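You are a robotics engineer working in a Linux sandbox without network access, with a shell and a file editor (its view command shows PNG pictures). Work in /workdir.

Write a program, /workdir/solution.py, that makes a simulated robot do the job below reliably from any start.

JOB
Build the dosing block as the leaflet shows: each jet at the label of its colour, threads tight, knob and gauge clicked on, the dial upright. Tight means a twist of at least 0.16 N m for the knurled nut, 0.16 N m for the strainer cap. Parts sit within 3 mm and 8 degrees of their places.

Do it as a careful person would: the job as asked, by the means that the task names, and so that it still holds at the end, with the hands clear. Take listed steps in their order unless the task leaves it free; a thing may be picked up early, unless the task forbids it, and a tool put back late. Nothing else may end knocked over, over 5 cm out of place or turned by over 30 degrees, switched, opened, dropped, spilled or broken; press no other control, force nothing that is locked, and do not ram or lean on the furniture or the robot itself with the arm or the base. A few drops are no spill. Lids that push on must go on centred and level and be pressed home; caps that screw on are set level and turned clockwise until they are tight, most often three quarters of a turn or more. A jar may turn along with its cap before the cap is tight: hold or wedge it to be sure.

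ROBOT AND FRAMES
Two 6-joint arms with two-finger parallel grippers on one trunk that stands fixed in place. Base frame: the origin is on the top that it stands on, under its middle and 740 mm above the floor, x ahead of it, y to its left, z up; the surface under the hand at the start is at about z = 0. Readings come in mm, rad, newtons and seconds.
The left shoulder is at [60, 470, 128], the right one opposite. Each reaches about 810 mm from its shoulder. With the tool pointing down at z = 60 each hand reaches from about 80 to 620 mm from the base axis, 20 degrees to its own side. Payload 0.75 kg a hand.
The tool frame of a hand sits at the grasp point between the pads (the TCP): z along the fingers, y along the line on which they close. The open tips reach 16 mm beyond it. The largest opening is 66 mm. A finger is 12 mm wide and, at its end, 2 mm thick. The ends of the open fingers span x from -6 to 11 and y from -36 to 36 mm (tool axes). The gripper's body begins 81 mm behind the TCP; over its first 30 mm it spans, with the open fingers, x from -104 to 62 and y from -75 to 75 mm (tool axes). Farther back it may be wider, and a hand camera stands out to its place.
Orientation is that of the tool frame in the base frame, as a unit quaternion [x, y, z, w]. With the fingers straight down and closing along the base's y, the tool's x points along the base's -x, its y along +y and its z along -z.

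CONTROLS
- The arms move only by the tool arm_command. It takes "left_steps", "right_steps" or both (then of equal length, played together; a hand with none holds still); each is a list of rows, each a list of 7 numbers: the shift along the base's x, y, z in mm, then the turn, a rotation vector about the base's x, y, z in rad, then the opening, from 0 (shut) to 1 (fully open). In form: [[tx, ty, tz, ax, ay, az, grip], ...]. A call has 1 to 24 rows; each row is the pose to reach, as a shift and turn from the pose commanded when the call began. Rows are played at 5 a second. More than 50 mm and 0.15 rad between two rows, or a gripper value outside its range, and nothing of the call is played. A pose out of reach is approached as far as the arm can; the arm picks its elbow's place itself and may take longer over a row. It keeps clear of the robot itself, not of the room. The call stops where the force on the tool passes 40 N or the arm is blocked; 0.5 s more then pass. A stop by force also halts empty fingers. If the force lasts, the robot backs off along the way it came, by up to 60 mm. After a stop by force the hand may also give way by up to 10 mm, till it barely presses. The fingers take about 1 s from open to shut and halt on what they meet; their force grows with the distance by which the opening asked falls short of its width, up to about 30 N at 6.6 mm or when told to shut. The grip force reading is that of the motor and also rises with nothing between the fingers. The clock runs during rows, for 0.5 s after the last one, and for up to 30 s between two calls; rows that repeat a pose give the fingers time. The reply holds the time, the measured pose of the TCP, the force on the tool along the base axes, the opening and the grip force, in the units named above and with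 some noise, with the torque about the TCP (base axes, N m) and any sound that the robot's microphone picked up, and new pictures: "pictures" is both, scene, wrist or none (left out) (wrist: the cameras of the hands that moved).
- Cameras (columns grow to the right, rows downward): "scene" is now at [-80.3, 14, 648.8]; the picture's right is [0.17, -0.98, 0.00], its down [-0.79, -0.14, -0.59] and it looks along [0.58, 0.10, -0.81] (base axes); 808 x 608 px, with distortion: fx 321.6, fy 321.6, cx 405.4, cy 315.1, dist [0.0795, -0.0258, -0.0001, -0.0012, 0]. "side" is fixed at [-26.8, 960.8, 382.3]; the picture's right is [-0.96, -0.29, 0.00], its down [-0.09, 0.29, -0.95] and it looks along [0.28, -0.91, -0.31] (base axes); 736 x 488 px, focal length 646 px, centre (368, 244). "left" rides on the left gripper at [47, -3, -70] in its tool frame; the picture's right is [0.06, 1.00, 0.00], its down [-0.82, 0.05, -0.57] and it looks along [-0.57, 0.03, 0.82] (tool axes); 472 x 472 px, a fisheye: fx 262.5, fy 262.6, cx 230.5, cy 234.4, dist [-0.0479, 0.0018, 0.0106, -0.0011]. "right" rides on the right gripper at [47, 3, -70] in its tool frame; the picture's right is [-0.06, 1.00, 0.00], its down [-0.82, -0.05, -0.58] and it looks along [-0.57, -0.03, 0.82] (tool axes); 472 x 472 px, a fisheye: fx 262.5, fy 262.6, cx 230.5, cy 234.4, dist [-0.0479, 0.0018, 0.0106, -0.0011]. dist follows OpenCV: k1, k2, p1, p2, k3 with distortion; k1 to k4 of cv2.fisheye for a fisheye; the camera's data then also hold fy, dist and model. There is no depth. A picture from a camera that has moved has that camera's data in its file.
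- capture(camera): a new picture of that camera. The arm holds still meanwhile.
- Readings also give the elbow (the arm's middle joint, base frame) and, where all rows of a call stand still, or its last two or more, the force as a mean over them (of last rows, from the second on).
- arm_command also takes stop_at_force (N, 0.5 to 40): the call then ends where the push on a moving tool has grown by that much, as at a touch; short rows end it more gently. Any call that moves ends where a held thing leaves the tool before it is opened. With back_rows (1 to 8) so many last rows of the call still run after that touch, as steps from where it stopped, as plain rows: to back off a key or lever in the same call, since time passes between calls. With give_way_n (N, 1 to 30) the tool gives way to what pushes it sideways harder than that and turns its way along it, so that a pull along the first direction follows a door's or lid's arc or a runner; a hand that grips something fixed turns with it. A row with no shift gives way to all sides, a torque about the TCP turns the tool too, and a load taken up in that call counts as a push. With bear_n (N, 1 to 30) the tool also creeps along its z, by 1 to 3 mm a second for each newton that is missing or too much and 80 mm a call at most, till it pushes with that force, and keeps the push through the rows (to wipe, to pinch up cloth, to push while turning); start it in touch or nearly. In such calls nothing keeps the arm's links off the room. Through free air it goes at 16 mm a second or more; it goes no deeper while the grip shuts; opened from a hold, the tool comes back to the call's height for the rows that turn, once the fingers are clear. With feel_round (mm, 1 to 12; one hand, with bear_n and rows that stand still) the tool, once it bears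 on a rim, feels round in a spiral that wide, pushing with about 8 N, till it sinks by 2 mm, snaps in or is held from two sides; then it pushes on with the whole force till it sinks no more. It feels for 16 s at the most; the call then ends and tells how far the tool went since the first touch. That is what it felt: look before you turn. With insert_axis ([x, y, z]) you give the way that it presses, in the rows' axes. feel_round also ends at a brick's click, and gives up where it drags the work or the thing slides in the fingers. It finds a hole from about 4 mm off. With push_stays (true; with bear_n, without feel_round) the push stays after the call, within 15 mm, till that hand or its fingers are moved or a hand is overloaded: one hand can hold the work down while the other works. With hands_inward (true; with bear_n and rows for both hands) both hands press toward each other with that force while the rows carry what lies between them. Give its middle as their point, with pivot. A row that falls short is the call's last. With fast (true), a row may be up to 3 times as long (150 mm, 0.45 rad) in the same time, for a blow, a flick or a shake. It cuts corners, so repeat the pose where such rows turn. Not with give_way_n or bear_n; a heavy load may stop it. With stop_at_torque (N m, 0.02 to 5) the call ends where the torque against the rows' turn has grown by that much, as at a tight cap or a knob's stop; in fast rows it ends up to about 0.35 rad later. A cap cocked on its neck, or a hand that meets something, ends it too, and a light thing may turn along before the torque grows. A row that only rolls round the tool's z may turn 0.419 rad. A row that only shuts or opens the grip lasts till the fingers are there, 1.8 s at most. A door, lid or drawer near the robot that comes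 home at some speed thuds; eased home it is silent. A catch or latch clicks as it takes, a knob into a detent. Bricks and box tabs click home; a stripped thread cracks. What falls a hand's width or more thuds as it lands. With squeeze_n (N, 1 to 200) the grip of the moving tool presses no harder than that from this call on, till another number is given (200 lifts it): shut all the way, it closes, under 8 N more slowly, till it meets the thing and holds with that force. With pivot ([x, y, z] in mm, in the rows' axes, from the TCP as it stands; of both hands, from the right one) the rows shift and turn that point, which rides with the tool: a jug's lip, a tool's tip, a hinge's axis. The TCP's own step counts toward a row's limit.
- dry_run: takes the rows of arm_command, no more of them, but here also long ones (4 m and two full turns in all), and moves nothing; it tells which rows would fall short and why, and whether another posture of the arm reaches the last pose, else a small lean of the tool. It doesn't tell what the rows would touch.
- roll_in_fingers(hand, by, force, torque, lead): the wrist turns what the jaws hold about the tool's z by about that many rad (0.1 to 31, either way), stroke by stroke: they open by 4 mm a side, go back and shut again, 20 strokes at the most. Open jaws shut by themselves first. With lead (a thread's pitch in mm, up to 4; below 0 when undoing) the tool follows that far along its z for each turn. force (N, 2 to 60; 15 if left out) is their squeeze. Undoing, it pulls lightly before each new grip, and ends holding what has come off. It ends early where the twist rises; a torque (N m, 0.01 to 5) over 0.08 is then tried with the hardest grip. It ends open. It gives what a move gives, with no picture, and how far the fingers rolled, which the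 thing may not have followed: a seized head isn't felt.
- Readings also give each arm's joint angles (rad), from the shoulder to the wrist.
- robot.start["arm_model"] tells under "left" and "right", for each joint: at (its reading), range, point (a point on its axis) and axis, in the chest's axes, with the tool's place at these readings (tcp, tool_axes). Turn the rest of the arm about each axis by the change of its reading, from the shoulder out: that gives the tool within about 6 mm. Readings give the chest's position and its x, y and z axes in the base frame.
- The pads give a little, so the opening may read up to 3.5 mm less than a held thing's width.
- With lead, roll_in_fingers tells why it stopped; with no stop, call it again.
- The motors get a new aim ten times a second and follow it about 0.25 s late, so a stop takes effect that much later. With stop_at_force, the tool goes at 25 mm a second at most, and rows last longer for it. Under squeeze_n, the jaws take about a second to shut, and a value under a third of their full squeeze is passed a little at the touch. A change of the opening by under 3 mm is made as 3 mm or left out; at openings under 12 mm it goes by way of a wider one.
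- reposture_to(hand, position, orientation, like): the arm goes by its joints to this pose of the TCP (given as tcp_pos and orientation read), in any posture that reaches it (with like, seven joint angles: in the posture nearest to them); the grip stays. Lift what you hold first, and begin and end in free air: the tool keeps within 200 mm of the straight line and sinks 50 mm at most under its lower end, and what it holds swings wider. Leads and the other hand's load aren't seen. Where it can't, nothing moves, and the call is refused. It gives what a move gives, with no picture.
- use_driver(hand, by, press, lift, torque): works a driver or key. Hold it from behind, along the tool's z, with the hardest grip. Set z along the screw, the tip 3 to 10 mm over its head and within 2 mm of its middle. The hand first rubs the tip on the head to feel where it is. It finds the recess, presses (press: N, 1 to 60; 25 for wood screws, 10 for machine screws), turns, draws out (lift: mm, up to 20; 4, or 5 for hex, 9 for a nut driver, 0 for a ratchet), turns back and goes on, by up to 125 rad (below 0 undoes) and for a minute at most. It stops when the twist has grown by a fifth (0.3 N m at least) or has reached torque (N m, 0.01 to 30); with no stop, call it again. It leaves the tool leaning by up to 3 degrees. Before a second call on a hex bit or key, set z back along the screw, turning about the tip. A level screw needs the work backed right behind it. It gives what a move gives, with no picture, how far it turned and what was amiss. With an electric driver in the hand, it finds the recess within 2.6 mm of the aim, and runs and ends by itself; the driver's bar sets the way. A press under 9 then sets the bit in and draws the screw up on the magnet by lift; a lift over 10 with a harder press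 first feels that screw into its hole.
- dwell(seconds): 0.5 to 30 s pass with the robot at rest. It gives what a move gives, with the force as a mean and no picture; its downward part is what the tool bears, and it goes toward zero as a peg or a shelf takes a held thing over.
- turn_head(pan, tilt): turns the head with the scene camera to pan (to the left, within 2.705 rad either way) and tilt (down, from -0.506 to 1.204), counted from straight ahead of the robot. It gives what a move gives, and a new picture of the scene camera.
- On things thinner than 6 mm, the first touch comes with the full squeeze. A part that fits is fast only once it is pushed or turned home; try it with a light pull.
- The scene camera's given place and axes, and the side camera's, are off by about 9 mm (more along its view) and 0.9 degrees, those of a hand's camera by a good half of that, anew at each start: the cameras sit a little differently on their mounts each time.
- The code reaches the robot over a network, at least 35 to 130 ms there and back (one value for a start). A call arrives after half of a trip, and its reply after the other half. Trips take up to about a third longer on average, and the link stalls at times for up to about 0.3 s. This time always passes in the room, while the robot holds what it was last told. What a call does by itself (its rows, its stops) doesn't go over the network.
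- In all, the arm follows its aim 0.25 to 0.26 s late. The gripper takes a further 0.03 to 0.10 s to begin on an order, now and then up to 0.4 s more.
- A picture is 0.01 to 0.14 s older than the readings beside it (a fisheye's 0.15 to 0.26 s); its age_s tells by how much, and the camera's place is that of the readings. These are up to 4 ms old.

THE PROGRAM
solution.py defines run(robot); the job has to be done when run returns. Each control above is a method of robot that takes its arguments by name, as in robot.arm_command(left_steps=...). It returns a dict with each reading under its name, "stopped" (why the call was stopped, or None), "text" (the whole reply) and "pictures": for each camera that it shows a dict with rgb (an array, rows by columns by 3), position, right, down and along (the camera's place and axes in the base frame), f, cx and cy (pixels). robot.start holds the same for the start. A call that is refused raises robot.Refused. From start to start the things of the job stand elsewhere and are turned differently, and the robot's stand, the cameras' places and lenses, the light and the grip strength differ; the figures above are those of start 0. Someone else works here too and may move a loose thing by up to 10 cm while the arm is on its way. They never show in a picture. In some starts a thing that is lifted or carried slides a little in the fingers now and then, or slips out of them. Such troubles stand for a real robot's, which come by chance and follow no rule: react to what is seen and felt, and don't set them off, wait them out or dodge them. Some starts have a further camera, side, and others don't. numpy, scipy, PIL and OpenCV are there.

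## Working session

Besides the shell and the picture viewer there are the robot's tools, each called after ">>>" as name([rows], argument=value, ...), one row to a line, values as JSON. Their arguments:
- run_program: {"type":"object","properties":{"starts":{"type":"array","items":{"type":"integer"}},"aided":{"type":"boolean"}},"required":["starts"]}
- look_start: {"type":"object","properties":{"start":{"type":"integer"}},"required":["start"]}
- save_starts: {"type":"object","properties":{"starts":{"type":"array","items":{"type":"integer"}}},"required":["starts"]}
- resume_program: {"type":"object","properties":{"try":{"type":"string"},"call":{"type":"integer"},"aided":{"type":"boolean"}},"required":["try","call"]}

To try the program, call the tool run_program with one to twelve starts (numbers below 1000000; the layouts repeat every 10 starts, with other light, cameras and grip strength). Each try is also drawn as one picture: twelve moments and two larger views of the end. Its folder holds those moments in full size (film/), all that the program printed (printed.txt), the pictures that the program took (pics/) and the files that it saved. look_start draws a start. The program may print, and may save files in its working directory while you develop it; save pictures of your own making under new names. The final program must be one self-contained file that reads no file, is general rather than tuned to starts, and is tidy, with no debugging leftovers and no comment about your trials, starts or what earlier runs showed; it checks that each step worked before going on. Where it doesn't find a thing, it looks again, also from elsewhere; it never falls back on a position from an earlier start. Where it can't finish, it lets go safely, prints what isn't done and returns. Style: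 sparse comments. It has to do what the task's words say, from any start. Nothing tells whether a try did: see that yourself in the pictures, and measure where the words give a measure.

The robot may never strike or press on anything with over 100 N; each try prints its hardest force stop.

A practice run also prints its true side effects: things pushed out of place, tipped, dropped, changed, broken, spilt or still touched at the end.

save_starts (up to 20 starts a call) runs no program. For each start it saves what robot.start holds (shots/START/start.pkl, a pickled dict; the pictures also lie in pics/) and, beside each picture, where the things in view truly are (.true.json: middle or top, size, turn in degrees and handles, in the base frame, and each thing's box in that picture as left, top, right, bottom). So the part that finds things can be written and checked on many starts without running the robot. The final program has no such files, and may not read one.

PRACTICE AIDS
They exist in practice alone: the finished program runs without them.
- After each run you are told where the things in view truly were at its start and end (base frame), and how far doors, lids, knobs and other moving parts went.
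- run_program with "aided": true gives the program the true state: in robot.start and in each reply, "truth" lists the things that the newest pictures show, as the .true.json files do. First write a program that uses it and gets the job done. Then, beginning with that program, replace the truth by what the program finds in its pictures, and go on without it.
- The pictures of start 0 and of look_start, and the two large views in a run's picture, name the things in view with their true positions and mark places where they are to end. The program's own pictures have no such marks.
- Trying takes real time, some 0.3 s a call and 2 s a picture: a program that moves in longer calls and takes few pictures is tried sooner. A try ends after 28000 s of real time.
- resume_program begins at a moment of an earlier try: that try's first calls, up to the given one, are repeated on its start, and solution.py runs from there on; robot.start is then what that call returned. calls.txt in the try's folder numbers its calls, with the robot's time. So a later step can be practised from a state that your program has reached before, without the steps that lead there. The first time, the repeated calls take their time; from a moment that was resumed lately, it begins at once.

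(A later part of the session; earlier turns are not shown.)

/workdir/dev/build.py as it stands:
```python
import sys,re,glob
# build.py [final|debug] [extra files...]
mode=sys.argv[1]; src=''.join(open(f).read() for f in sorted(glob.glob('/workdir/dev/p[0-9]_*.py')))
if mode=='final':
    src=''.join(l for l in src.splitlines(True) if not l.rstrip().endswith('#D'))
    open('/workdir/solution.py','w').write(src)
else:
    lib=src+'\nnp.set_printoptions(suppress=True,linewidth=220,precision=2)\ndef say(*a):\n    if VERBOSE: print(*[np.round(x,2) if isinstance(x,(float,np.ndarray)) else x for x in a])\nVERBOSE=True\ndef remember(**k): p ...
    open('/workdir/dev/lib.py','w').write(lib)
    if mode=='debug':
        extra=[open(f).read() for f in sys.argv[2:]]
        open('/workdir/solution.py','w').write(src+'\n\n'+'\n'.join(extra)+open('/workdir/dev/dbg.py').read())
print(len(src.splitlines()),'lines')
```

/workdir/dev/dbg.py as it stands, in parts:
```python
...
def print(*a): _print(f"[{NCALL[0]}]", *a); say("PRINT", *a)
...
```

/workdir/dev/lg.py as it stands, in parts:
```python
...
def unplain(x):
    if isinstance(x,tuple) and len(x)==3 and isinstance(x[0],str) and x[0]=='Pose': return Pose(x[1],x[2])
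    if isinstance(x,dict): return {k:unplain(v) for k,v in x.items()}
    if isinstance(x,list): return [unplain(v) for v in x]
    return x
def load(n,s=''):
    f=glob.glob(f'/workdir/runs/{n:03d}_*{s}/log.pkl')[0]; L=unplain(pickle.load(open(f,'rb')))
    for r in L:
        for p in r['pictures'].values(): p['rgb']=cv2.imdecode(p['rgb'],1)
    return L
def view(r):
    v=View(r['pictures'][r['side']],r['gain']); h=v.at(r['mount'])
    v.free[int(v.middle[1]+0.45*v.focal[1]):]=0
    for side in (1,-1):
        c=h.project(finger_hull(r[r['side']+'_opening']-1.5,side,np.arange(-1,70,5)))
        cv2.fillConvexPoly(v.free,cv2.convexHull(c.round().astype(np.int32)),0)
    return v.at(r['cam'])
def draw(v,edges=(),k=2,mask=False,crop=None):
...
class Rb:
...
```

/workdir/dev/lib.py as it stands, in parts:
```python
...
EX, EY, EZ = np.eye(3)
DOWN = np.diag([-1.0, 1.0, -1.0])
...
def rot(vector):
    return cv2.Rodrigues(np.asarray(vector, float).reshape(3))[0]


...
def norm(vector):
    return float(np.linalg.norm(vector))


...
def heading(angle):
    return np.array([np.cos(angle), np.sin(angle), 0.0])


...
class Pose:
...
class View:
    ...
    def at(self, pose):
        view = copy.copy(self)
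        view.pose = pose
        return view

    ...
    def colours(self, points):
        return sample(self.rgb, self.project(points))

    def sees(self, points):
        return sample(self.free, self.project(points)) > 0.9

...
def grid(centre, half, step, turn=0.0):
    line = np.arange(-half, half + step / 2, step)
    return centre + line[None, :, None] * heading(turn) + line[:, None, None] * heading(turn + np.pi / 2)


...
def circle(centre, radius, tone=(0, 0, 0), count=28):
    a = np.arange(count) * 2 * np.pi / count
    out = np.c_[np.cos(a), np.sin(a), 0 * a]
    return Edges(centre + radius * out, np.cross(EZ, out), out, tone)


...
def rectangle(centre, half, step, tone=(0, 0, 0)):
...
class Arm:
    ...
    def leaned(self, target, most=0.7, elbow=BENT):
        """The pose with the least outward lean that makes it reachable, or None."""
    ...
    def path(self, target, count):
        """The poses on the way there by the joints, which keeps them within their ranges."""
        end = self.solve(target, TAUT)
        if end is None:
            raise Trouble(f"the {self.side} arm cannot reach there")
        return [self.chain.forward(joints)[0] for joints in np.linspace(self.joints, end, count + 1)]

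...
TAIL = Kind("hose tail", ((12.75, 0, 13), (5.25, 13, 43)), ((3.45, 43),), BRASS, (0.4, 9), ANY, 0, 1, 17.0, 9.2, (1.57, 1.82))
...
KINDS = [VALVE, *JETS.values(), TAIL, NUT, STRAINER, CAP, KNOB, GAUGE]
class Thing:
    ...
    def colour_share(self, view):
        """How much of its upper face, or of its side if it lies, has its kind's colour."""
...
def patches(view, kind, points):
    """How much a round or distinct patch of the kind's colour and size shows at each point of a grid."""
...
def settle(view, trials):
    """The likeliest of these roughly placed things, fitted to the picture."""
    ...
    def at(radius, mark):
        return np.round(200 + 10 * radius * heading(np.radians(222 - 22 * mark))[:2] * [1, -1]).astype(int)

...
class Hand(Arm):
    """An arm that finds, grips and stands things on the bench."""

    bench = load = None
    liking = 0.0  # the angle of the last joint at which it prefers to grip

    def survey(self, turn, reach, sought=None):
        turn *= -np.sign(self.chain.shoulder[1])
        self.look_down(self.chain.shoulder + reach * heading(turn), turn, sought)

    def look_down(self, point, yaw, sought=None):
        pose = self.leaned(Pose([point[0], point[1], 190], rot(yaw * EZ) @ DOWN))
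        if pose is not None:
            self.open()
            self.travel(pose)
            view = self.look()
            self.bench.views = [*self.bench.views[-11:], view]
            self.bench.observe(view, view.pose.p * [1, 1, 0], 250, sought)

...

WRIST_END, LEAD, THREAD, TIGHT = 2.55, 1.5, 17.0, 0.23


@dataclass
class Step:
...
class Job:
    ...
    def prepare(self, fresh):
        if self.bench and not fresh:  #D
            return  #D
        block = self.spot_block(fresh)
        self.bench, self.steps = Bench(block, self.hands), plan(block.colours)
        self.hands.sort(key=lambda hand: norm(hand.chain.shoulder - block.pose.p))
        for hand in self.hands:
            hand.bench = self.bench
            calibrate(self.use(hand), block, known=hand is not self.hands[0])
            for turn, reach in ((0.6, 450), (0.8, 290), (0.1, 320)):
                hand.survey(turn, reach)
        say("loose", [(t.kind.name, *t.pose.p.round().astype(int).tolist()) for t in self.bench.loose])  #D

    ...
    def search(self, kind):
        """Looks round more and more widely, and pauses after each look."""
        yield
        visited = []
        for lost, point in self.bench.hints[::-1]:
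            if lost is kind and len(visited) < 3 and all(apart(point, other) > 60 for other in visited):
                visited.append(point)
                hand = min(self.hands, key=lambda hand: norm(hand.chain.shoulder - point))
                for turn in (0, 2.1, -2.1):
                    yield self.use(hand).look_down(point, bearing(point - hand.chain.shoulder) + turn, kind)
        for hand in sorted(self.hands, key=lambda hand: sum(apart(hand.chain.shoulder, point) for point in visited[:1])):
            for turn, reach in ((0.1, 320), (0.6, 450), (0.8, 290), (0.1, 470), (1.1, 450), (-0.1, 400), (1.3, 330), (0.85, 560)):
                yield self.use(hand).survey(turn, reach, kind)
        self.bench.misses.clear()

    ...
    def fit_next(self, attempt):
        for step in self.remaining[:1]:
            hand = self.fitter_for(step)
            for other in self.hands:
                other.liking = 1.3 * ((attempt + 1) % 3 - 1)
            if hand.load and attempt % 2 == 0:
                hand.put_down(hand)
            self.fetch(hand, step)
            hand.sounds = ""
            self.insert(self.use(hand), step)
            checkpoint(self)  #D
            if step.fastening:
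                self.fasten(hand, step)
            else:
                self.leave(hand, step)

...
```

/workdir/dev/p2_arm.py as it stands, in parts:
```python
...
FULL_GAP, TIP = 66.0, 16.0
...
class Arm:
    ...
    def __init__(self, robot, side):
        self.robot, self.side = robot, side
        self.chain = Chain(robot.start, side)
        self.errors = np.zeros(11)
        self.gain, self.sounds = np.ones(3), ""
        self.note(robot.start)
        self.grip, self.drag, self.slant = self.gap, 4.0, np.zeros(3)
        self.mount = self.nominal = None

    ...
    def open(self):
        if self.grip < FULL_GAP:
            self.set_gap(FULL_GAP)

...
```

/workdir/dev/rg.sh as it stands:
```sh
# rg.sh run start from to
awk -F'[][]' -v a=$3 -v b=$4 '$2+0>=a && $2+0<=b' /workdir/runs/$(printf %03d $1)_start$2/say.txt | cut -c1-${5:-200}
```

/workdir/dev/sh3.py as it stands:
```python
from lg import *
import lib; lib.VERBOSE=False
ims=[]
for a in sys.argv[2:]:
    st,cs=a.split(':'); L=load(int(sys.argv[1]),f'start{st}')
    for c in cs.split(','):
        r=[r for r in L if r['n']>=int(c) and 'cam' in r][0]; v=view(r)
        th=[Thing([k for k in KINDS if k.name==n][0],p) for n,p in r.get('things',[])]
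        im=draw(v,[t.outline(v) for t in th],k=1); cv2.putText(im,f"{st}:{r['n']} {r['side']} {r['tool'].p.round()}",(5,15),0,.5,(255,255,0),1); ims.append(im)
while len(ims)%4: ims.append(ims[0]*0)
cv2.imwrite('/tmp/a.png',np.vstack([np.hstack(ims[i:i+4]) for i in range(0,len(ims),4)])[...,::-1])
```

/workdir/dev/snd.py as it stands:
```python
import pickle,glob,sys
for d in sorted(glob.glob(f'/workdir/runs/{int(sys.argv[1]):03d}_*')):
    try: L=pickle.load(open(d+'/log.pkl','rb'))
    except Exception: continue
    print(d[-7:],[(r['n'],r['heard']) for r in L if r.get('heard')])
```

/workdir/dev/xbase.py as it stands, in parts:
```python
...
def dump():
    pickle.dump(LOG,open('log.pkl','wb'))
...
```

```bash
cd /workdir/dev; python snd.py 029; grep -h "observed" /workdir/runs/029_start41/say.txt | head -8 | cut -c1-420; grep -h "loose" /workdir/runs/029_start41/say.txt | cut -c1-700
```

```text
start40 [(1155, 'snap'), (1232, 'snap')]
start41 []
start42 [(1146, 'snap'), (1227, 'snap')]
start43 []
start44 [(1118, 'snap'), (1207, 'snap')]
start45 [(1150, 'snap'), (1198, 'snap')]
start46 [(1188, 'snap'), (1265, 'snap')]
start47 [(1212, 'snap'), (1295, 'snap')]
start48 [(1160, 'snap'), (1208, 'snap')]
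start49 [(1203, 'snap'), (1249, 'snap')]
[21]  observed [('check valve', 401, 288, 17, 0.91, 0.0), ('check valve', 401, 351, 17, 0.91, 0.0)]
[23]  observed [('check valve', 404, 413, 16, 1.0, 0.0), ('green jet', 327, 288, 10, 1.0, 0.0), ('check valve', 403, 350, 16, 0.99, 0.0), ('blue jet', 304, 439, 10, 0.98, 0.0), ('red jet', 279, 378, 11, 0.98, 0.0), ('hose tail', 221, 315, 27, 0.7, 0.0)]
[25]  observed [('green jet', 325, 288, 10, 1.0, 0.0), ('blue jet', 302, 437, 13, 1.0, 0.0), ('red jet', 278, 377, 11, 0.98, 0.0), ('hose tail', 279, 334, 26, 0.97, 0.0), ('check valve', 401, 412, 18, 0.92, 0.0), ('check valve', 401, 350, 17, 0.92, 0.0), ('check valve', 401, 287, 15, 0.9, 0.0)]
[46]  observed [('knurled nut', 400, -246, 26, 1.0, 0.0), ('knurled nut', 401, -178, 25, 0.98, 0.0), ('strainer cap', 335, -183, 28, 0.91, 0.0), ('knurled nut', 402, -109, 23, 0.91, 0.0), ('mesh strainer', 325, -115, 21, 0.87, 0.0)]
[48]  observed [('strainer cap', 336, -186, 26, 0.99, 0.0), ('gauge', 181, -287, 18, 0.94, 0.0), ('knurled nut', 404, -181, 22, 0.88, 0.0), ('knurled nut', 404, -249, 20, 0.86, 0.0), ('mesh strainer', 331, -114, 22, 0.61, 0.0)]
[50]  observed [('knurled nut', 405, -243, 22, 0.96, 0.0), ('strainer cap', 339, -178, 24, 0.92, 0.0)]
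[55]  observed [('check valve', 402, 412, 19, 0.95, 0.0), ('check valve', 401, 350, 18, 0.9, 0.0)]
[92]  observed [('check valve', 401, 350, 18, 1.0, 0.0), ('green jet', 325, 288, 10, 0.94, 0.0), ('check valve', 401, 287, 16, 0.85, 0.0)]
[50] loose [('hose tail', 221, 315, 5), ('green jet', 325, 288, 2), ('blue jet', 302, 437, 5), ('red jet', 278, 377, 2), ('hose tail', 279, 334, 5), ('check valve', 402, 412, 5), ('check valve', 401, 350, 4), ('check valve', 401, 286, 2), ('knurled nut', 402, -109, 4), ('gauge', 181, -287, -1), ('knurled nut', 405, -180, 3), ('mesh strainer', 332, -114, 2), ('knurled nut', 405, -243, 3), ('strainer cap', 339, -178, 2)]
```

```bash
cd /workdir/dev; bash rg.sh 29 41 335 385 240 | grep -v "lower" | head -40; python sh3.py 29 41:21,23,25,345,350,352,354,356
```

```text
[338] foot [ 0.97  1.   -1.07] True drag 1.0
[338] checkpoint 7
[345] block 0.88 0.95 [ 0.2   0.14  0.12 -0.09 -0.23 -0.03]
[345] PLACED hose tail 0.78 [ 0.95 -0.32  0.39 -0.05 -0.15 -0.  ]
[345] checkpoint 8
[348]  observed []
[350]  observed []
[352]  observed []
[354]  observed []
[356]  observed [('knurled nut', 399, -116, 20, 0.89, 0.0)]
[358]  observed []
[360]  observed []
[362]  observed [('strainer cap', 328, -188, 23, 0.96, 0.0)]
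[367]  observed [('knurled nut', 405, -243, 22, 0.97, 0.0), ('strainer cap', 339, -177, 23, 0.93, 0.0)]
[369]  observed [('knurled nut', 400, -246, 27, 1.0, 0.0), ('knurled nut', 401, -178, 25, 0.94, 0.0), ('knurled nut', 402, -109, 23, 0.91, 0.0), ('strainer cap', 335, -183, 28, 0.9, 0.0), ('mesh strainer', 325, -115, 21, 0.85, 0.0)]
[371]  observed [('strainer cap', 336, -186, 26, 0.95, 0.0), ('gauge', 180, -287, 16, 0.94, 0.0), ('knurled nut', 406, -111, 20, 0.88, 0.0), ('knurled nut', 404, -181, 22, 0.88, 0.0), ('knurled nut', 404, -249, 20, 0.87, 0.0), ('mesh strain
[373]  observed []
[375]  observed [('knurled nut', 401, -183, 23, 0.98, 0.0), ('strainer cap', 333, -187, 27, 0.97, 0.0), ('knurled nut', 402, -114, 22, 0.95, 0.0), ('mesh strainer', 325, -121, 25, 0.79, 0.0), ('flow knob', 181, -117, 14, 0.66, 0.0)]
[377]  observed []
[379]  observed [('strainer cap', 337, -189, 25, 0.91, 0.0), ('flow knob', 182, -121, 12, 0.78, 0.0), ('gauge', 179, -288, 24, 0.66, 0.0)]
[381]  observed [('knurled nut', 399, -109, 26, 1.0, 0.0), ('mesh strainer', 291, -13, 22, 0.64, 0.0)]
[381] PRINT attempt 1: no hose tail is to be found within reach
```

View /tmp/a.png

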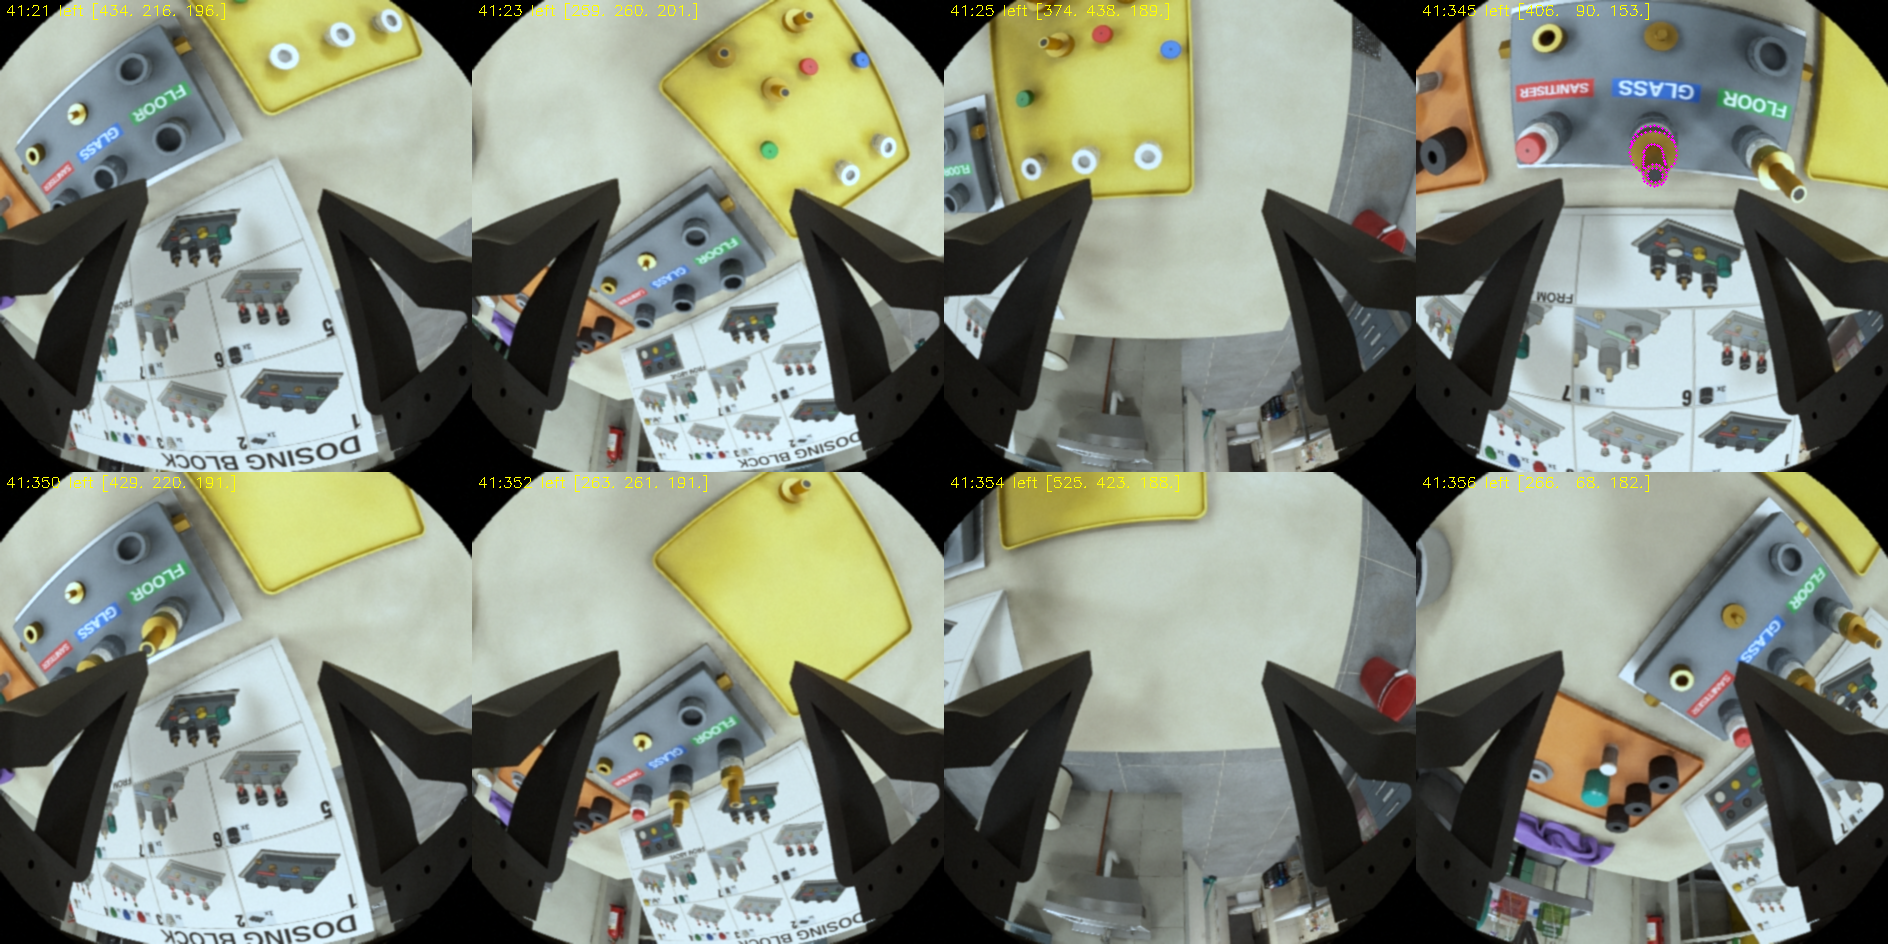

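```bash
cd /workdir/dev; sed -n 1,140p p1_vision.py; cat lg.py
```

```text
"""Builds the dosing block: valves, jets, hose tails, nuts, strainer, cap, gauge, knob.

Each arm first calibrates itself with its hand camera on the block. All parts are then
found, gripped, set and checked by fitting their outlines to the pictures.
Lengths are in mm, angles in rad.
"""
import copy
import functools
import itertools
from dataclasses import dataclass

import cv2
import numpy as np
from scipy.optimize import least_squares
from scipy.spatial.transform import Rotation

EX, EY, EZ = np.eye(3)
DOWN = np.diag([-1.0, 1.0, -1.0])
SPINS = np.arange(24) * np.pi / 12


class Trouble(Exception):
    """A step did not work."""


def rot(vector):
    return cv2.Rodrigues(np.asarray(vector, float).reshape(3))[0]


def rotvec(matrix):
    return Rotation.from_matrix(matrix).as_rotvec()


def norm(vector):
    return float(np.linalg.norm(vector))


def apart(one, other):
    return norm((one - other)[:2])


def unit(vectors):
    return vectors / np.maximum(np.linalg.norm(vectors, axis=-1, keepdims=True), 1e-9)


def wrap(angle):
    return (angle + np.pi) % (2 * np.pi) - np.pi


def cheapest(options):
    return min(options, key=lambda option: option[0], default=(np.inf, None))


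def heading(angle):
    return np.array([np.cos(angle), np.sin(angle), 0.0])


def bearing(vector):
    return float(np.arctan2(vector[1], vector[0]))


def swing(start, end):
    """The shortest rotation from one direction to another."""
    axis = np.cross(start, end)
    return rot(unit(axis) * np.arctan2(norm(axis), start @ end))


class Pose:
    def __init__(self, p=(0, 0, 0), R=np.eye(3)):
        self.p, self.R = np.array(p, float), np.array(R, float)

    def __mul__(self, other):
        return Pose(self(other.p), self.R @ other.R)

    def __call__(self, points):
        return np.asarray(points, float) @ self.R.T + self.p

    def inv(self):
        return Pose(-self.p @ self.R, self.R.T)

    def up(self, height):
        return Pose(self.p + height * EZ, self.R)

    def minus(self, other):
        return np.r_[self.p - other.p, rotvec(self.R @ other.R.T)]

    def plus(self, step):
        return Pose(self.p + step[:3], rot(step[3:]) @ self.R)

    @property
    def axis(self):
        return self.R[:, 2]

    @property
    def tilt(self):
        return float(np.arccos(np.clip(self.R[2, 2], -1, 1)))


def about(centre, step):
    """A shift with a turn about the given point."""
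    R = rot(step[3:])
    return Pose(centre + step[:3] - R @ centre, R)


# ---------------------------------------------------------------- pictures

def sample(image, uv):
    flat = np.nan_to_num(uv.reshape(-1, 2), nan=-9).clip(-9, 9999).astype(np.float32)
    count = len(flat)
    flat = np.resize(flat, (count // 256 + 1, 256, 2))
    values = cv2.remap(image, flat, None, cv2.INTER_LINEAR)
    return values.reshape(-1, *image.shape[2:])[:count].reshape(uv.shape[:-1] + image.shape[2:])


def edge_directions(rgb, faint):
    """Each pixel's direction of change as a doubled angle, of length near one at a clear edge."""
    dy, dx = np.gradient(np.log(rgb + 20), axis=(0, 1))
    slope = ((dx + 1j * dy) ** 2).sum(-1)
    return slope / (abs(slope) + faint)


class View:
    """A picture with its lens, its place, and a mask of what is not hidden by the hand."""

    def __init__(self, picture, gain=np.ones(3)):
        self.pose = Pose(picture["position"], np.array([picture[k] for k in ("right", "down", "along")]).T)
        self.focal = np.array([picture["f"], picture.get("fy", picture["f"])])
        self.middle = np.array([picture["cx"], picture["cy"]])
        self.dist = list(picture.get("dist", [0] * 5))
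        self.fisheye = picture.get("model") == "fisheye"
        self.rgb = cv2.GaussianBlur(picture["rgb"].astype(np.float32), (0, 0), 0.7) * np.float32(gain)
        self.free = np.zeros(self.rgb.shape[:2], np.float32)
        self.free[4:-4, 4:-4] = 1
        if self.fisheye:
            v, u = np.indices(self.free.shape)
            self.free *= np.hypot(u - self.middle[0], v - self.middle[1]) < 0.97 * self.focal[0]
        top = self.free[:len(self.free) // 2] > 0
        self.level = float(np.median(self.rgb[:len(top)][top].mean(1)))
        slopes = edge_directions(self.rgb, 0.002)
        self.slopes = cv2.GaussianBlur(np.dstack([slopes.real, slopes.imag]).astype(np.float32), (0, 0), 1.2)
import pickle,glob,numpy as np,cv2,sys
from lib import *
from cam import sheet
def unplain(x):
    if isinstance(x,tuple) and len(x)==3 and isinstance(x[0],str) and x[0]=='Pose': return Pose(x[1],x[2])
    if isinstance(x,dict): return {k:unplain(v) for k,v in x.items()}
    if isinstance(x,list): return [unplain(v) for v in x]
    return x
def load(n,s=''):
    f=glob.glob(f'/workdir/runs/{n:03d}_*{s}/log.pkl')[0]; L=unplain(pickle.load(open(f,'rb')))
    for r in L:
        for p in r['pictures'].values(): p['rgb']=cv2.imdecode(p['rgb'],1)
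    return L
def view(r):
    v=View(r['pictures'][r['side']],r['gain']); h=v.at(r['mount'])
    v.free[int(v.middle[1]+0.45*v.focal[1]):]=0
    for side in (1,-1):
        c=h.project(finger_hull(r[r['side']+'_opening']-1.5,side,np.arange(-1,70,5)))
        cv2.fillConvexPoly(v.free,cv2.convexHull(c.round().astype(np.int32)),0)
    return v.at(r['cam'])
def draw(v,edges=(),k=2,mask=False,crop=None):
    im=cv2.resize(v.rgb.clip(0,255).astype('u1'),None,fx=k,fy=k,interpolation=cv2.INTER_CUBIC)
    if mask:
        m=cv2.resize(v.free,None,fx=k,fy=k)<.5; im[m]=im[m]*.7+[60,0,60]
    for i,e in enumerate(edges):
        P=e.points if hasattr(e,'points') else e
        for u in v.project(P): cv2.circle(im,tuple(int(x) for x in ((u+.5)*k-.5).round()),1,[(255,0,255),(0,255,255),(255,0,0),(0,255,0)][i%4],-1)
    if crop is not None:
        c,h=crop; u=(v.project(c)*k).astype(int); h*=k; im=np.pad(im,((h,h),(h,h),(0,0)))[max(u[1],0):max(u[1],0)+2*h,max(u[0],0):max(u[0],0)+2*h]
    return im
class Rb:
    def __init__(s,st): s.start=st
```

```bash
cd /workdir/dev; cat > cov.py <<'E'
from lg import *
import lib; lib.VERBOSE=False
L=load(29,'start41'); r=[r for r in L if r['n']==25][0]; v0=view(r); mount=r['mount']
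arm=Hand(Rb(L[0]),'left')
P=np.array([[x,y,20.] for x in np.arange(600,-1,-10) for y in np.arange(700,-301,-10)]).reshape(61,101,3)
def cover(turn,reach,twist=0):
    t=-turn; p=arm.chain.shoulder+reach*heading(t)
    pose=arm.leaned(Pose([p[0],p[1],190],rot((t+twist)*EZ)@DOWN))
    if pose is None: print('unreach',turn,reach,twist); return np.zeros(P.shape[:2],bool)
    v=v0.at(pose*mount)
    ok=np.all([v.sees(P+d) for d in (28*EX,-28*EX,28*EY,-28*EY,25*EZ)],0)
    return ok&(np.linalg.norm((P-v.pose.p)[...,:2],axis=-1)<0.75*v.pose.p[2])
def show(pat):
    c=sum(cover(*a).astype(int) for a in pat)
    im=cv2.applyColorMap((c*60).clip(0,255).astype('u1'),cv2.COLORMAP_VIRIDIS); im[c==0]=(60,60,160)
    im=cv2.resize(im,None,fx=6,fy=6,interpolation=cv2.INTER_NEAREST)
    uv=lambda x,y:(int((700-y)*.6),int((600-x)*.6))
    cv2.circle(im,uv(60,470),65,(255,255,255),1); cv2.circle(im,uv(0,0),36,(255,255,255),1)
    cv2.rectangle(im,uv(430,500),uv(150,240),(255,255,255),1); cv2.rectangle(im,uv(430,470-(470-60)),uv(80,470-(470-300)),(0,255,255),1)
    # mirrored right-hand zone
    cv2.rectangle(im,uv(430,330),uv(80,20),(0,0,255),1)
    return im
if __name__=='__main__':
    pats=eval(sys.argv[1]); ims=[show(p) for p in pats]
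    while len(ims)%3: ims.append(ims[0]*0)
    cv2.imwrite('/tmp/a.png',np.vstack([np.hstack(ims[i:i+3]) for i in range(0,len(ims),3)]))
E
python cov.py "[[(0.1,320)],[(0.6,450),(0.8,290),(0.1,320)],[(0.1,320),(0.6,450),(0.8,290),(0.1,470),(1.1,450),(-0.1,400),(1.3,330),(0.85,560)],[(0.2,190)],[(0.1,320,2.1)],[(0.1,320,-2.1)]]"
cd /workdir; ls shots | head -30 | tr '\n' ' '
```

```text
0 1 10 11 12 13 14 15 16 17 18 19 2 3 4 5 6 7 8 9 
```

View /tmp/a.png

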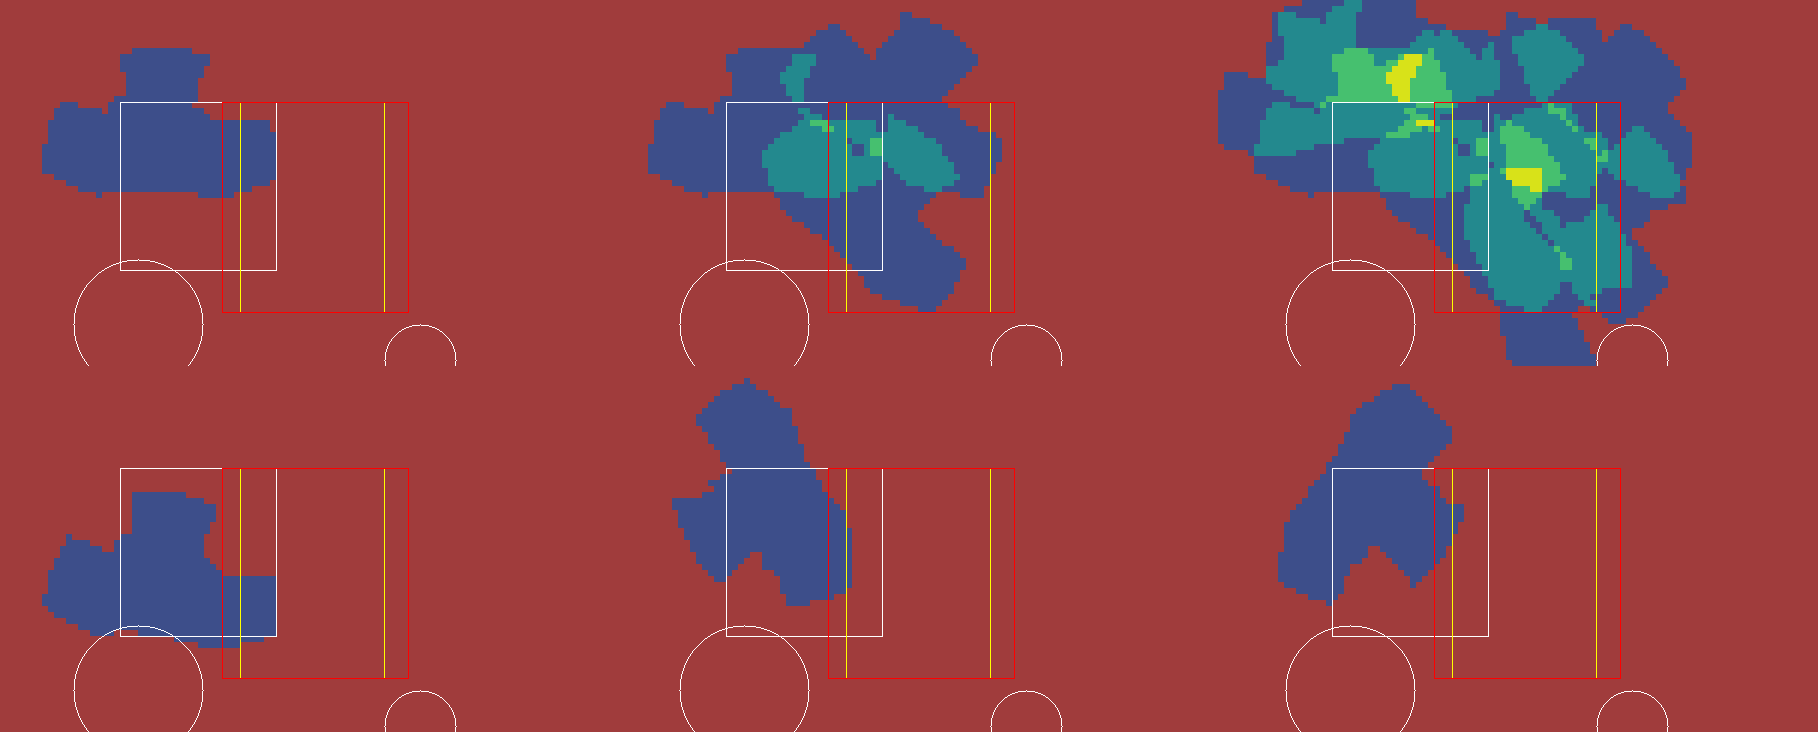

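```bash
cd /workdir/dev; python - <<'E'
s=open('p2_arm.py').read()
s=s.replace("self.grip, self.drag, self.slant = self.gap, 4.0, np.zeros(3)","self.grip, self.drag, self.slant = min(self.gap, FULL_GAP), 4.0, np.zeros(3)")
open('p2_arm.py','w').write(s)
s=open('p4_job.py').read()
s=s.replace('''        self.look_down(self.chain.shoulder + reach * heading(turn), turn, sought)''','''        self.look_down(self.chain.shoulder + reach * heading(turn), turn, sought)''')
s=s.replace("pose = self.leaned(Pose([point[0], point[1], 190], rot(yaw * EZ) @ DOWN))","pose = self.leaned(Pose([point[0], point[1], 190], rot(yaw * EZ) @ DOWN))")
s=s.replace("self.look_down(self.chain.shoulder + reach * heading(turn), turn, sought)","self.look_down(self.chain.shoulder + reach * heading(turn), turn + self.liking, sought)")
s=s.replace("for turn, reach in ((0.6, 450), (0.8, 290), (0.1, 320)):","for turn, reach in NEAR_VIEWS:")
s=s.replace("for turn, reach in ((0.1, 320), (0.6, 450), (0.8, 290), (0.1, 470), (1.1, 450), (-0.1, 400), (1.3, 330), (0.85, 560)):","for turn, reach in NEAR_VIEWS + FAR_VIEWS:")
s=s.replace("other.liking = 1.3 * ((attempt + 1) % 3 - 1)","other.liking = 1.5 * np.sin(2.2 * attempt)")
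s=s.replace("WRIST_END, LEAD, THREAD, TIGHT = 2.55, 1.5, 17.0, 0.23\n","""WRIST_END, LEAD, THREAD, TIGHT = 2.55, 1.5, 17.0, 0.23
NEAR_VIEWS = ((0.6, 450), (0.8, 290), (0.2, 190), (0.1, 320))  # turn inward and reach, from the shoulder
FAR_VIEWS = ((-0.5, 250), (0.0, 450), (0.85, 560), (1.1, 450), (1.3, 330), (1.1, 190))
""")
s=s.replace("liking = 0.0  # the angle of the last joint at which it prefers to grip","liking = 0.0  # the angle of the last joint at which it prefers to look and grip")
open('p4_job.py','w').write(s)
E
python build.py lib; python cov.py "[[(0.6,450),(0.8,290),(0.2,190),(0.1,320)],[a for a in NEAR_VIEWS+FAR_VIEWS],[a+(1.2,) for a in NEAR_VIEWS+FAR_VIEWS],[a+(-1.4,) for a in NEAR_VIEWS+FAR_VIEWS]]"
cat > t5.py <<'E'
from lg import *
import lib; lib.VERBOSE=False
L=load(29,'start41')
T=[(237,403),(283,337),(225,318)]
for n in (23,25,352):
    r=[r for r in L if r['n']==n][0]; v=view(r)
    pts=grid(np.r_[v.pose.p[:2],15],270,1.5); m=patches(v,TAIL,pts)
    for t in T:
        d=np.linalg.norm(pts[...,:2]-np.array(t)+[3,3],axis=-1)<12
        if not d.any(): continue
        p=pts[d][m[d].argmax()]
        th=settle(v,[Thing(TAIL,Pose([p[0],p[1],3]))])[0]
        print(n,t,round(m[d].max(),2),'rank',int(((m==cv2.dilate(m,np.ones((11,11))))&(m>m[d].max())).sum()),round(th.score,2),th.pose.p.round(),round(th.colour_share(v),2))
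E
python t5.py
```

```text
1817 lines
23 (237, 403) 0.61 rank 1 0.82 [234. 400.   4.] 0.29
23 (283, 337) 0.37 rank 2 0.67 [280. 333.   3.] 0.3
23 (225, 318) 0.85 rank 0 0.72 [221. 315.   5.] 0.88
25 (237, 403) 0.0 rank 190 0.0 [237. 401.   3.] 0.0
25 (283, 337) 0.54 rank 1 0.98 [279. 334.   5.] 0.46
25 (225, 318) 0.0 rank 63 0.0 [221. 315.   3.] 0.0
352 (237, 403) 0.58 rank 2 0.83 [234. 400.   4.] 0.3
352 (283, 337) 0.0 rank 612 0.0 [279. 345.   3.] 0.0
352 (225, 318) 0.0 rank 353 0.14 [213. 320.   3.] 0.0
```

View /tmp/a.png

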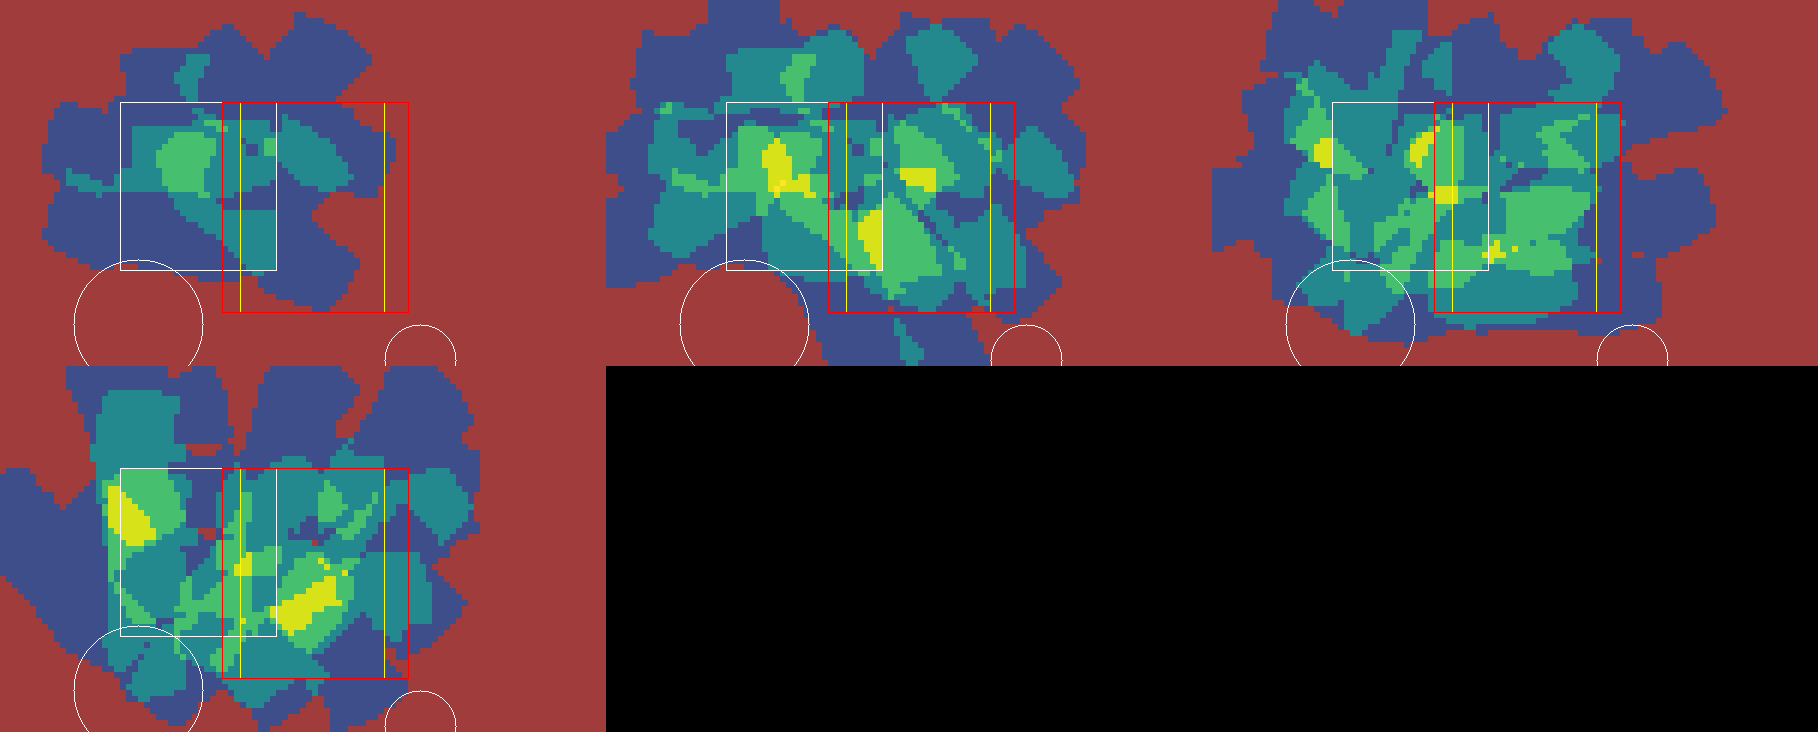

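```bash
cd /workdir/dev; cat > t6.py <<'E'
from lg import *
import lib; lib.VERBOSE=False
L=load(29,'start41')
ims=[]
for n,t in ((23,(234,400,4)),(23,(280,333,3)),(23,(221,315,5)),(25,(279,334,5))):
    r=[r for r in L if r['n']==n][0]; v=view(r)
    th=Thing(TAIL,Pose(t)); pts=th.pose(circle(13*EZ,0.78*12.75).points)
    rgb=v.colours(pts); hsv=cv2.cvtColor(rgb.clip(0,235).reshape(-1,1,3),cv2.COLOR_RGB2HSV).reshape(-1,3)
    print(n,t,r['gain'],v.level); print(' h',hsv[::2,0].round()); print(' s',hsv[::2,1].round(2)); print(' v',rgb.max(1)[::2].round())
    ims.append(draw(v,[pts],k=6,crop=(th.middle,35)))
cv2.imwrite('/tmp/a.png',np.hstack(ims)[...,::-1])
E
python t6.py; cat ev.py
```

```text
23 (234, 400, 4) [0.89 1.02 1.13] 186.13479614257812
 h [49. 53. 46. 50. 46. 54. 64. 63. 62. 60. 56. 50. 46. 46.]
 s [0.59 0.52 0.83 0.45 0.64 0.47 0.36 0.36 0.38 0.4  0.49 0.58 0.65 0.65]
 v [194. 215. 166. 189. 174. 206. 232. 230. 228. 224. 217. 199. 166. 168.]
23 (280, 333, 3) [0.89 1.02 1.13] 186.13479614257812
 h [50. 53. 58. 51. 52. 53. 51. 48. 46. 45. 47. 48. 49. 50.]
 s [0.62 0.28 0.14 0.61 0.56 0.56 0.58 0.61 0.64 0.64 0.63 0.61 0.59 0.6 ]
 v [195. 115. 102. 191. 212. 209. 203. 189. 165. 159. 171. 183. 190. 192.]
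23 (221, 315, 5) [0.89 1.02 1.13] 186.13479614257812
 h [46. 48. 47. 47. 47. 45. 44. 43. 42. 42. 43. 43. 43. 45.]
 s [0.64 0.64 0.63 0.62 0.61 0.64 0.66 0.66 0.69 0.69 0.69 0.68 0.67 0.67]
 v [161. 170. 172. 166. 163. 150. 137. 133. 117. 115. 118. 127. 137. 144.]
25 (279, 334, 5) [0.89 1.02 1.13] 168.74032592773438
 h [53. 49. 44. 41. 44. 50. 51. 52. 47. 42. 45. 48. 55. 54.]
 s [0.56 0.6  0.68 0.76 0.67 0.58 0.57 0.55 0.7  0.87 0.85 0.72 0.52 0.54]
 v [193. 181. 148. 124. 141. 179. 186. 192. 161. 143. 159. 170. 199. 197.]
from lg import *
import time,collections,os
cv2.setNumThreads(1)
from multiprocessing import Pool
import lib; lib.VERBOSE=False
FALL=os.environ.get('FALL','')
def one(name):
    run_,_,st=name.partition(':'); L=load(int(run_),st and 'start'+st); good=[];bad=[];miss=[];n=0;t0=time.process_time(); B=None
    for r in L:
        b=[t for t in r.get('truth',[]) if t['name']=='dosing block']
        if b: B=Pose(np.array(b[0]['centre'])*[1,1,0],rot(np.radians(b[0]['yaw'])*EZ))
        if 'cam' not in r or r[r['side']+'_opening']<60 or r['n']<int(os.environ.get('FROM',45)): continue
        if r['n']%int(os.environ.get('MOD',1)): continue
        v=view(r); n+=1
        T=[(t['name'].replace('pressure ',''),np.array(t['centre'],float),t.get('tilt',0)) for t in r['truth']]
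        ok=lambda p:(abs(B.inv()(p)[:2])>[135,88]).any() and apart(p,v.pose.p)<1.5*v.pose.p[2] and p[0]<480 and norm(p[:2])>75
        c=v.pose.p*[1,1,0]; half=min(200,v.pose.p[2])
        for k in KINDS[:-1] if FALL=='1' else KINDS:
            if FALL and k is not GAUGE and not any(nm==k.name and ok(p) and apart(p,c)<half for nm,p,_ in T): continue
            F=detect(v,k,c,half,2.0,ok,bool(FALL))
            for f in F:
                m=[tl for nm,p,tl in T if nm==k.name and norm((p-f.middle)[:2])<18]
                if m and abs(m[0]-f.pose.tilt*57.3)<20: good.append((k.name+(' fallen' if m[0]>20 else ''),round(f.score,2)))
                elif k is GAUGE and f.pose.tilt<.2: good.append(('gauge?',round(f.score,2)))
                else: bad.append((name,r['n'],k.name,f.middle.round().tolist(),round(f.score,2),round(f.pose.tilt*57.3),[(nm,tl) for nm,p,tl in T if norm((p-f.middle)[:2])<25]))
            for nm,p,tl in T:
                if nm==k.name and ok(p) and norm((p-c)[:2])<half-15 and v.sees(p+circle(0*EZ,k.radius+10).points).all() and not any(norm((p-f.middle)[:2])<18 for f in F): miss.append((name,r['n'],nm,p.tolist(),tl))
    return good,bad,miss,n,time.process_time()-t0
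R=Pool(2).map(one,sys.argv[1:]); good=collections.defaultdict(list)
for r in R:
    for k,g in r[0]: good[k].append(g)
bad=sum((r[1] for r in R),[]); miss=sum((r[2] for r in R),[])
print(sum(r[3] for r in R),'views',sum(r[4] for r in R)/sum(r[3] for r in R),'s each')
for k,g in sorted(good.items()): print(k,len(g),np.percentile(g,[0,10,50]))
print('BAD',len(bad)); [print(*b) for b in bad[:20]]
print('MISS',len(miss)); [print(*b) for b in miss[:20]]
```

View /tmp/a.png

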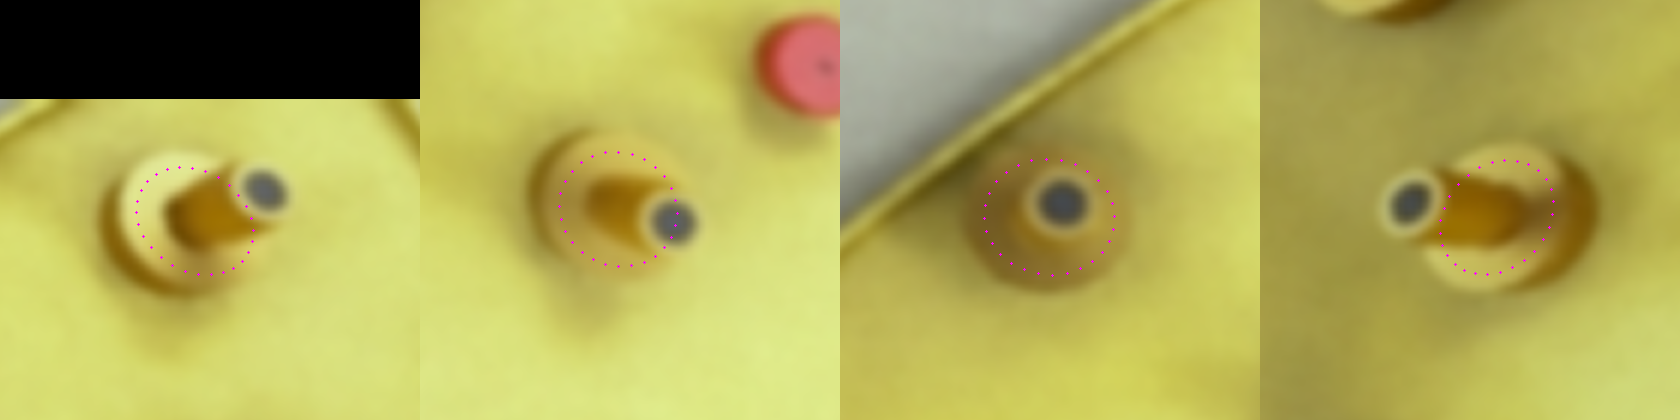

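```bash
cd /workdir/dev; ls /workdir/runs | sed 's/_start.*//' | sort | uniq -c | tr '\n' ' '; cat > t7.py <<'E'
from lg import *
import lib,collections,os; lib.VERBOSE=False
from multiprocessing import Pool
cv2.setNumThreads(1)
def one(d):
    L=unplain(pickle.load(open(d+'/log.pkl','rb'))); out=[]
    for r in L:
        if 'cam' in r and r.get('things') and r[r['side']+'_opening']>60:
            for p in r['pictures'].values(): p['rgb']=cv2.imdecode(p['rgb'],1)
            v=view(r)
            for n,p in r['things']:
                k=[k for k in KINDS if k.name==n][0]; th=Thing(k,p)
                if p.tilt>.2 or p.p[2]>15: continue
                radius,b,t=k.layers[k.face]; rgb=v.colours(p(circle(t*EZ,.78*radius).points))
                hsv=cv2.cvtColor(rgb.clip(0,235).reshape(-1,1,3),cv2.COLOR_RGB2HSV).reshape(-1,3)
                out.append((n,d[-11:],r['n'],th.colour_share(v),np.median((hsv[:,0]+60)%360-60),np.median(hsv[:,1]),np.median(rgb.max(1))/v.level,*r['gain']))
    return out
D=[d for d in sorted(glob.glob('/workdir/runs/02[0-39]_*')) if os.path.exists(d+'/log.pkl')]
R=sum(Pool(2).map(one,D),[]); pickle.dump(R,open('/tmp/col.pkl','wb'))
for k in KINDS:
    X=[r for r in R if r[0]==k.name]; A=np.array([r[3:7] for r in X])
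    if len(X): print(k.name,len(X),'share',np.percentile(A[:,0],[0,2,10,50]),'hue',np.percentile(A[:,1],[0,5,50,95,100]).round(),k.hue,'sat',np.percentile(A[:,2],[0,5,95,100]),k.saturation,'val',np.percentile(A[:,3],[0,5,95,100]),k.value)
E
export OMP_NUM_THREADS=1 OPENBLAS_NUM_THREADS=1; timeout 550 python t7.py; grep -n "def white_balance" -A14 p1_vision.py
```

```text
      1 002       1 003       1 004       1 005       1 006       1 007       1 008       1 009       1 010       1 011       1 012       1 013       1 014       1 015       1 016       1 017       1 018       1 019       2 020      10 021       1 022      10 023       1 024      10 025       8 026       1 027       1 028      10 029 check valve 38 share [1. 1. 1. 1.] hue [ 90. 180. 180. 206. 206.] (-99, 999) sat [0.   0.01 0.12 0.13] (-9, 0.2) val [1.48 1.5  1.72 1.75] (1.0, 99)
red jet 14 share [1. 1. 1. 1.] hue [0. 0. 1. 1. 1.] (-30, 12) sat [0.57 0.59 0.69 0.7 ] (0.3, 9) val [1.1  1.17 1.35 1.44] (-99, 999)
green jet 13 share [1. 1. 1. 1.] hue [137. 137. 139. 140. 141.] (95, 160) sat [0.51 0.52 0.6  0.61] (0.3, 9) val [0.98 1.   1.16 1.17] (-99, 999)
blue jet 16 share [1. 1. 1. 1.] hue [212. 216. 218. 220. 220.] (198, 245) sat [0.63 0.64 0.74 0.74] (0.3, 9) val [1.05 1.14 1.45 1.5 ] (-99, 999)
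hose tail 39 share [0.51 0.51 0.75 0.89] hue [41. 42. 44. 47. 50.] (26, 48) sat [0.56 0.61 0.67 0.68] (0.4, 9) val [0.73 0.78 1.02 1.42] (-99, 999)
knurled nut 68 share [1. 1. 1. 1.] hue [206. 208. 210. 213. 215.] (-99, 999) sat [0.11 0.11 0.13 0.14] (-9, 0.45) val [0.44 0.5  0.67 0.71] (-9, 1.0)
mesh strainer 21 share [1. 1. 1. 1.] hue [  0.   0. 190. 199. 210.] (-99, 999) sat [0.   0.   0.1  0.13] (-9, 0.2) val [1.47 1.55 1.9  1.93] (1.0, 99)
strainer cap 19 share [0.95 0.97 1.   1.  ] hue [178. 179. 181. 182. 182.] (160, 195) sat [0.54 0.54 0.77 0.78] (0.3, 9) val [1.03 1.06 1.25 1.27] (-99, 999)
flow knob 9 share [1. 1. 1. 1.] hue [52. 52. 57. 58. 58.] (44, 68) sat [0.54 0.55 0.74 0.75] (0.4, 9) val [1.21 1.26 1.56 1.56] (-99, 999)
gauge 17 share [0.89 0.92 0.97 1.  ] hue [ 90. 145. 186. 202. 204.] (-99, 999) sat [0.   0.02 0.11 0.11] (-9, 0.2) val [1.3  1.37 1.8  1.84] (1.0, 99)
341:    def white_balance(self, view):
342-        points = self.pose([[x, y, DECK] for x in (-45, -38, -30, 30, 38, 45) for y in (-50, -35, -20, 25, 40, 55)])
343-        grey = np.median(view.colours(points[view.sees(points)]), 0) / BLOCK_TINT
344-        return grey.mean() / grey
345-
346-
347-def label_rows(view, centre, half):
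348-    """The likeliest places for a row of three labels, as blocks facing either way."""
349-    step, found = 2.0, []
350-    for turn in np.arange(0, np.pi, np.pi / 40):
351-        points = grid(np.r_[centre[:2], DECK], half + 110, step, turn)
352-        r, g, b = np.moveaxis(chroma(view.colours(points)) * view.sees(points)[..., None], -1, 0)
353-        maps = {}
354-        for colour, tint in (("green", g - (r + b) / 2), ("blue", b - (r + g) / 2), ("red", r - (g + b) / 2)):
355-            bar = cv2.blur(tint, (27, 5))
```

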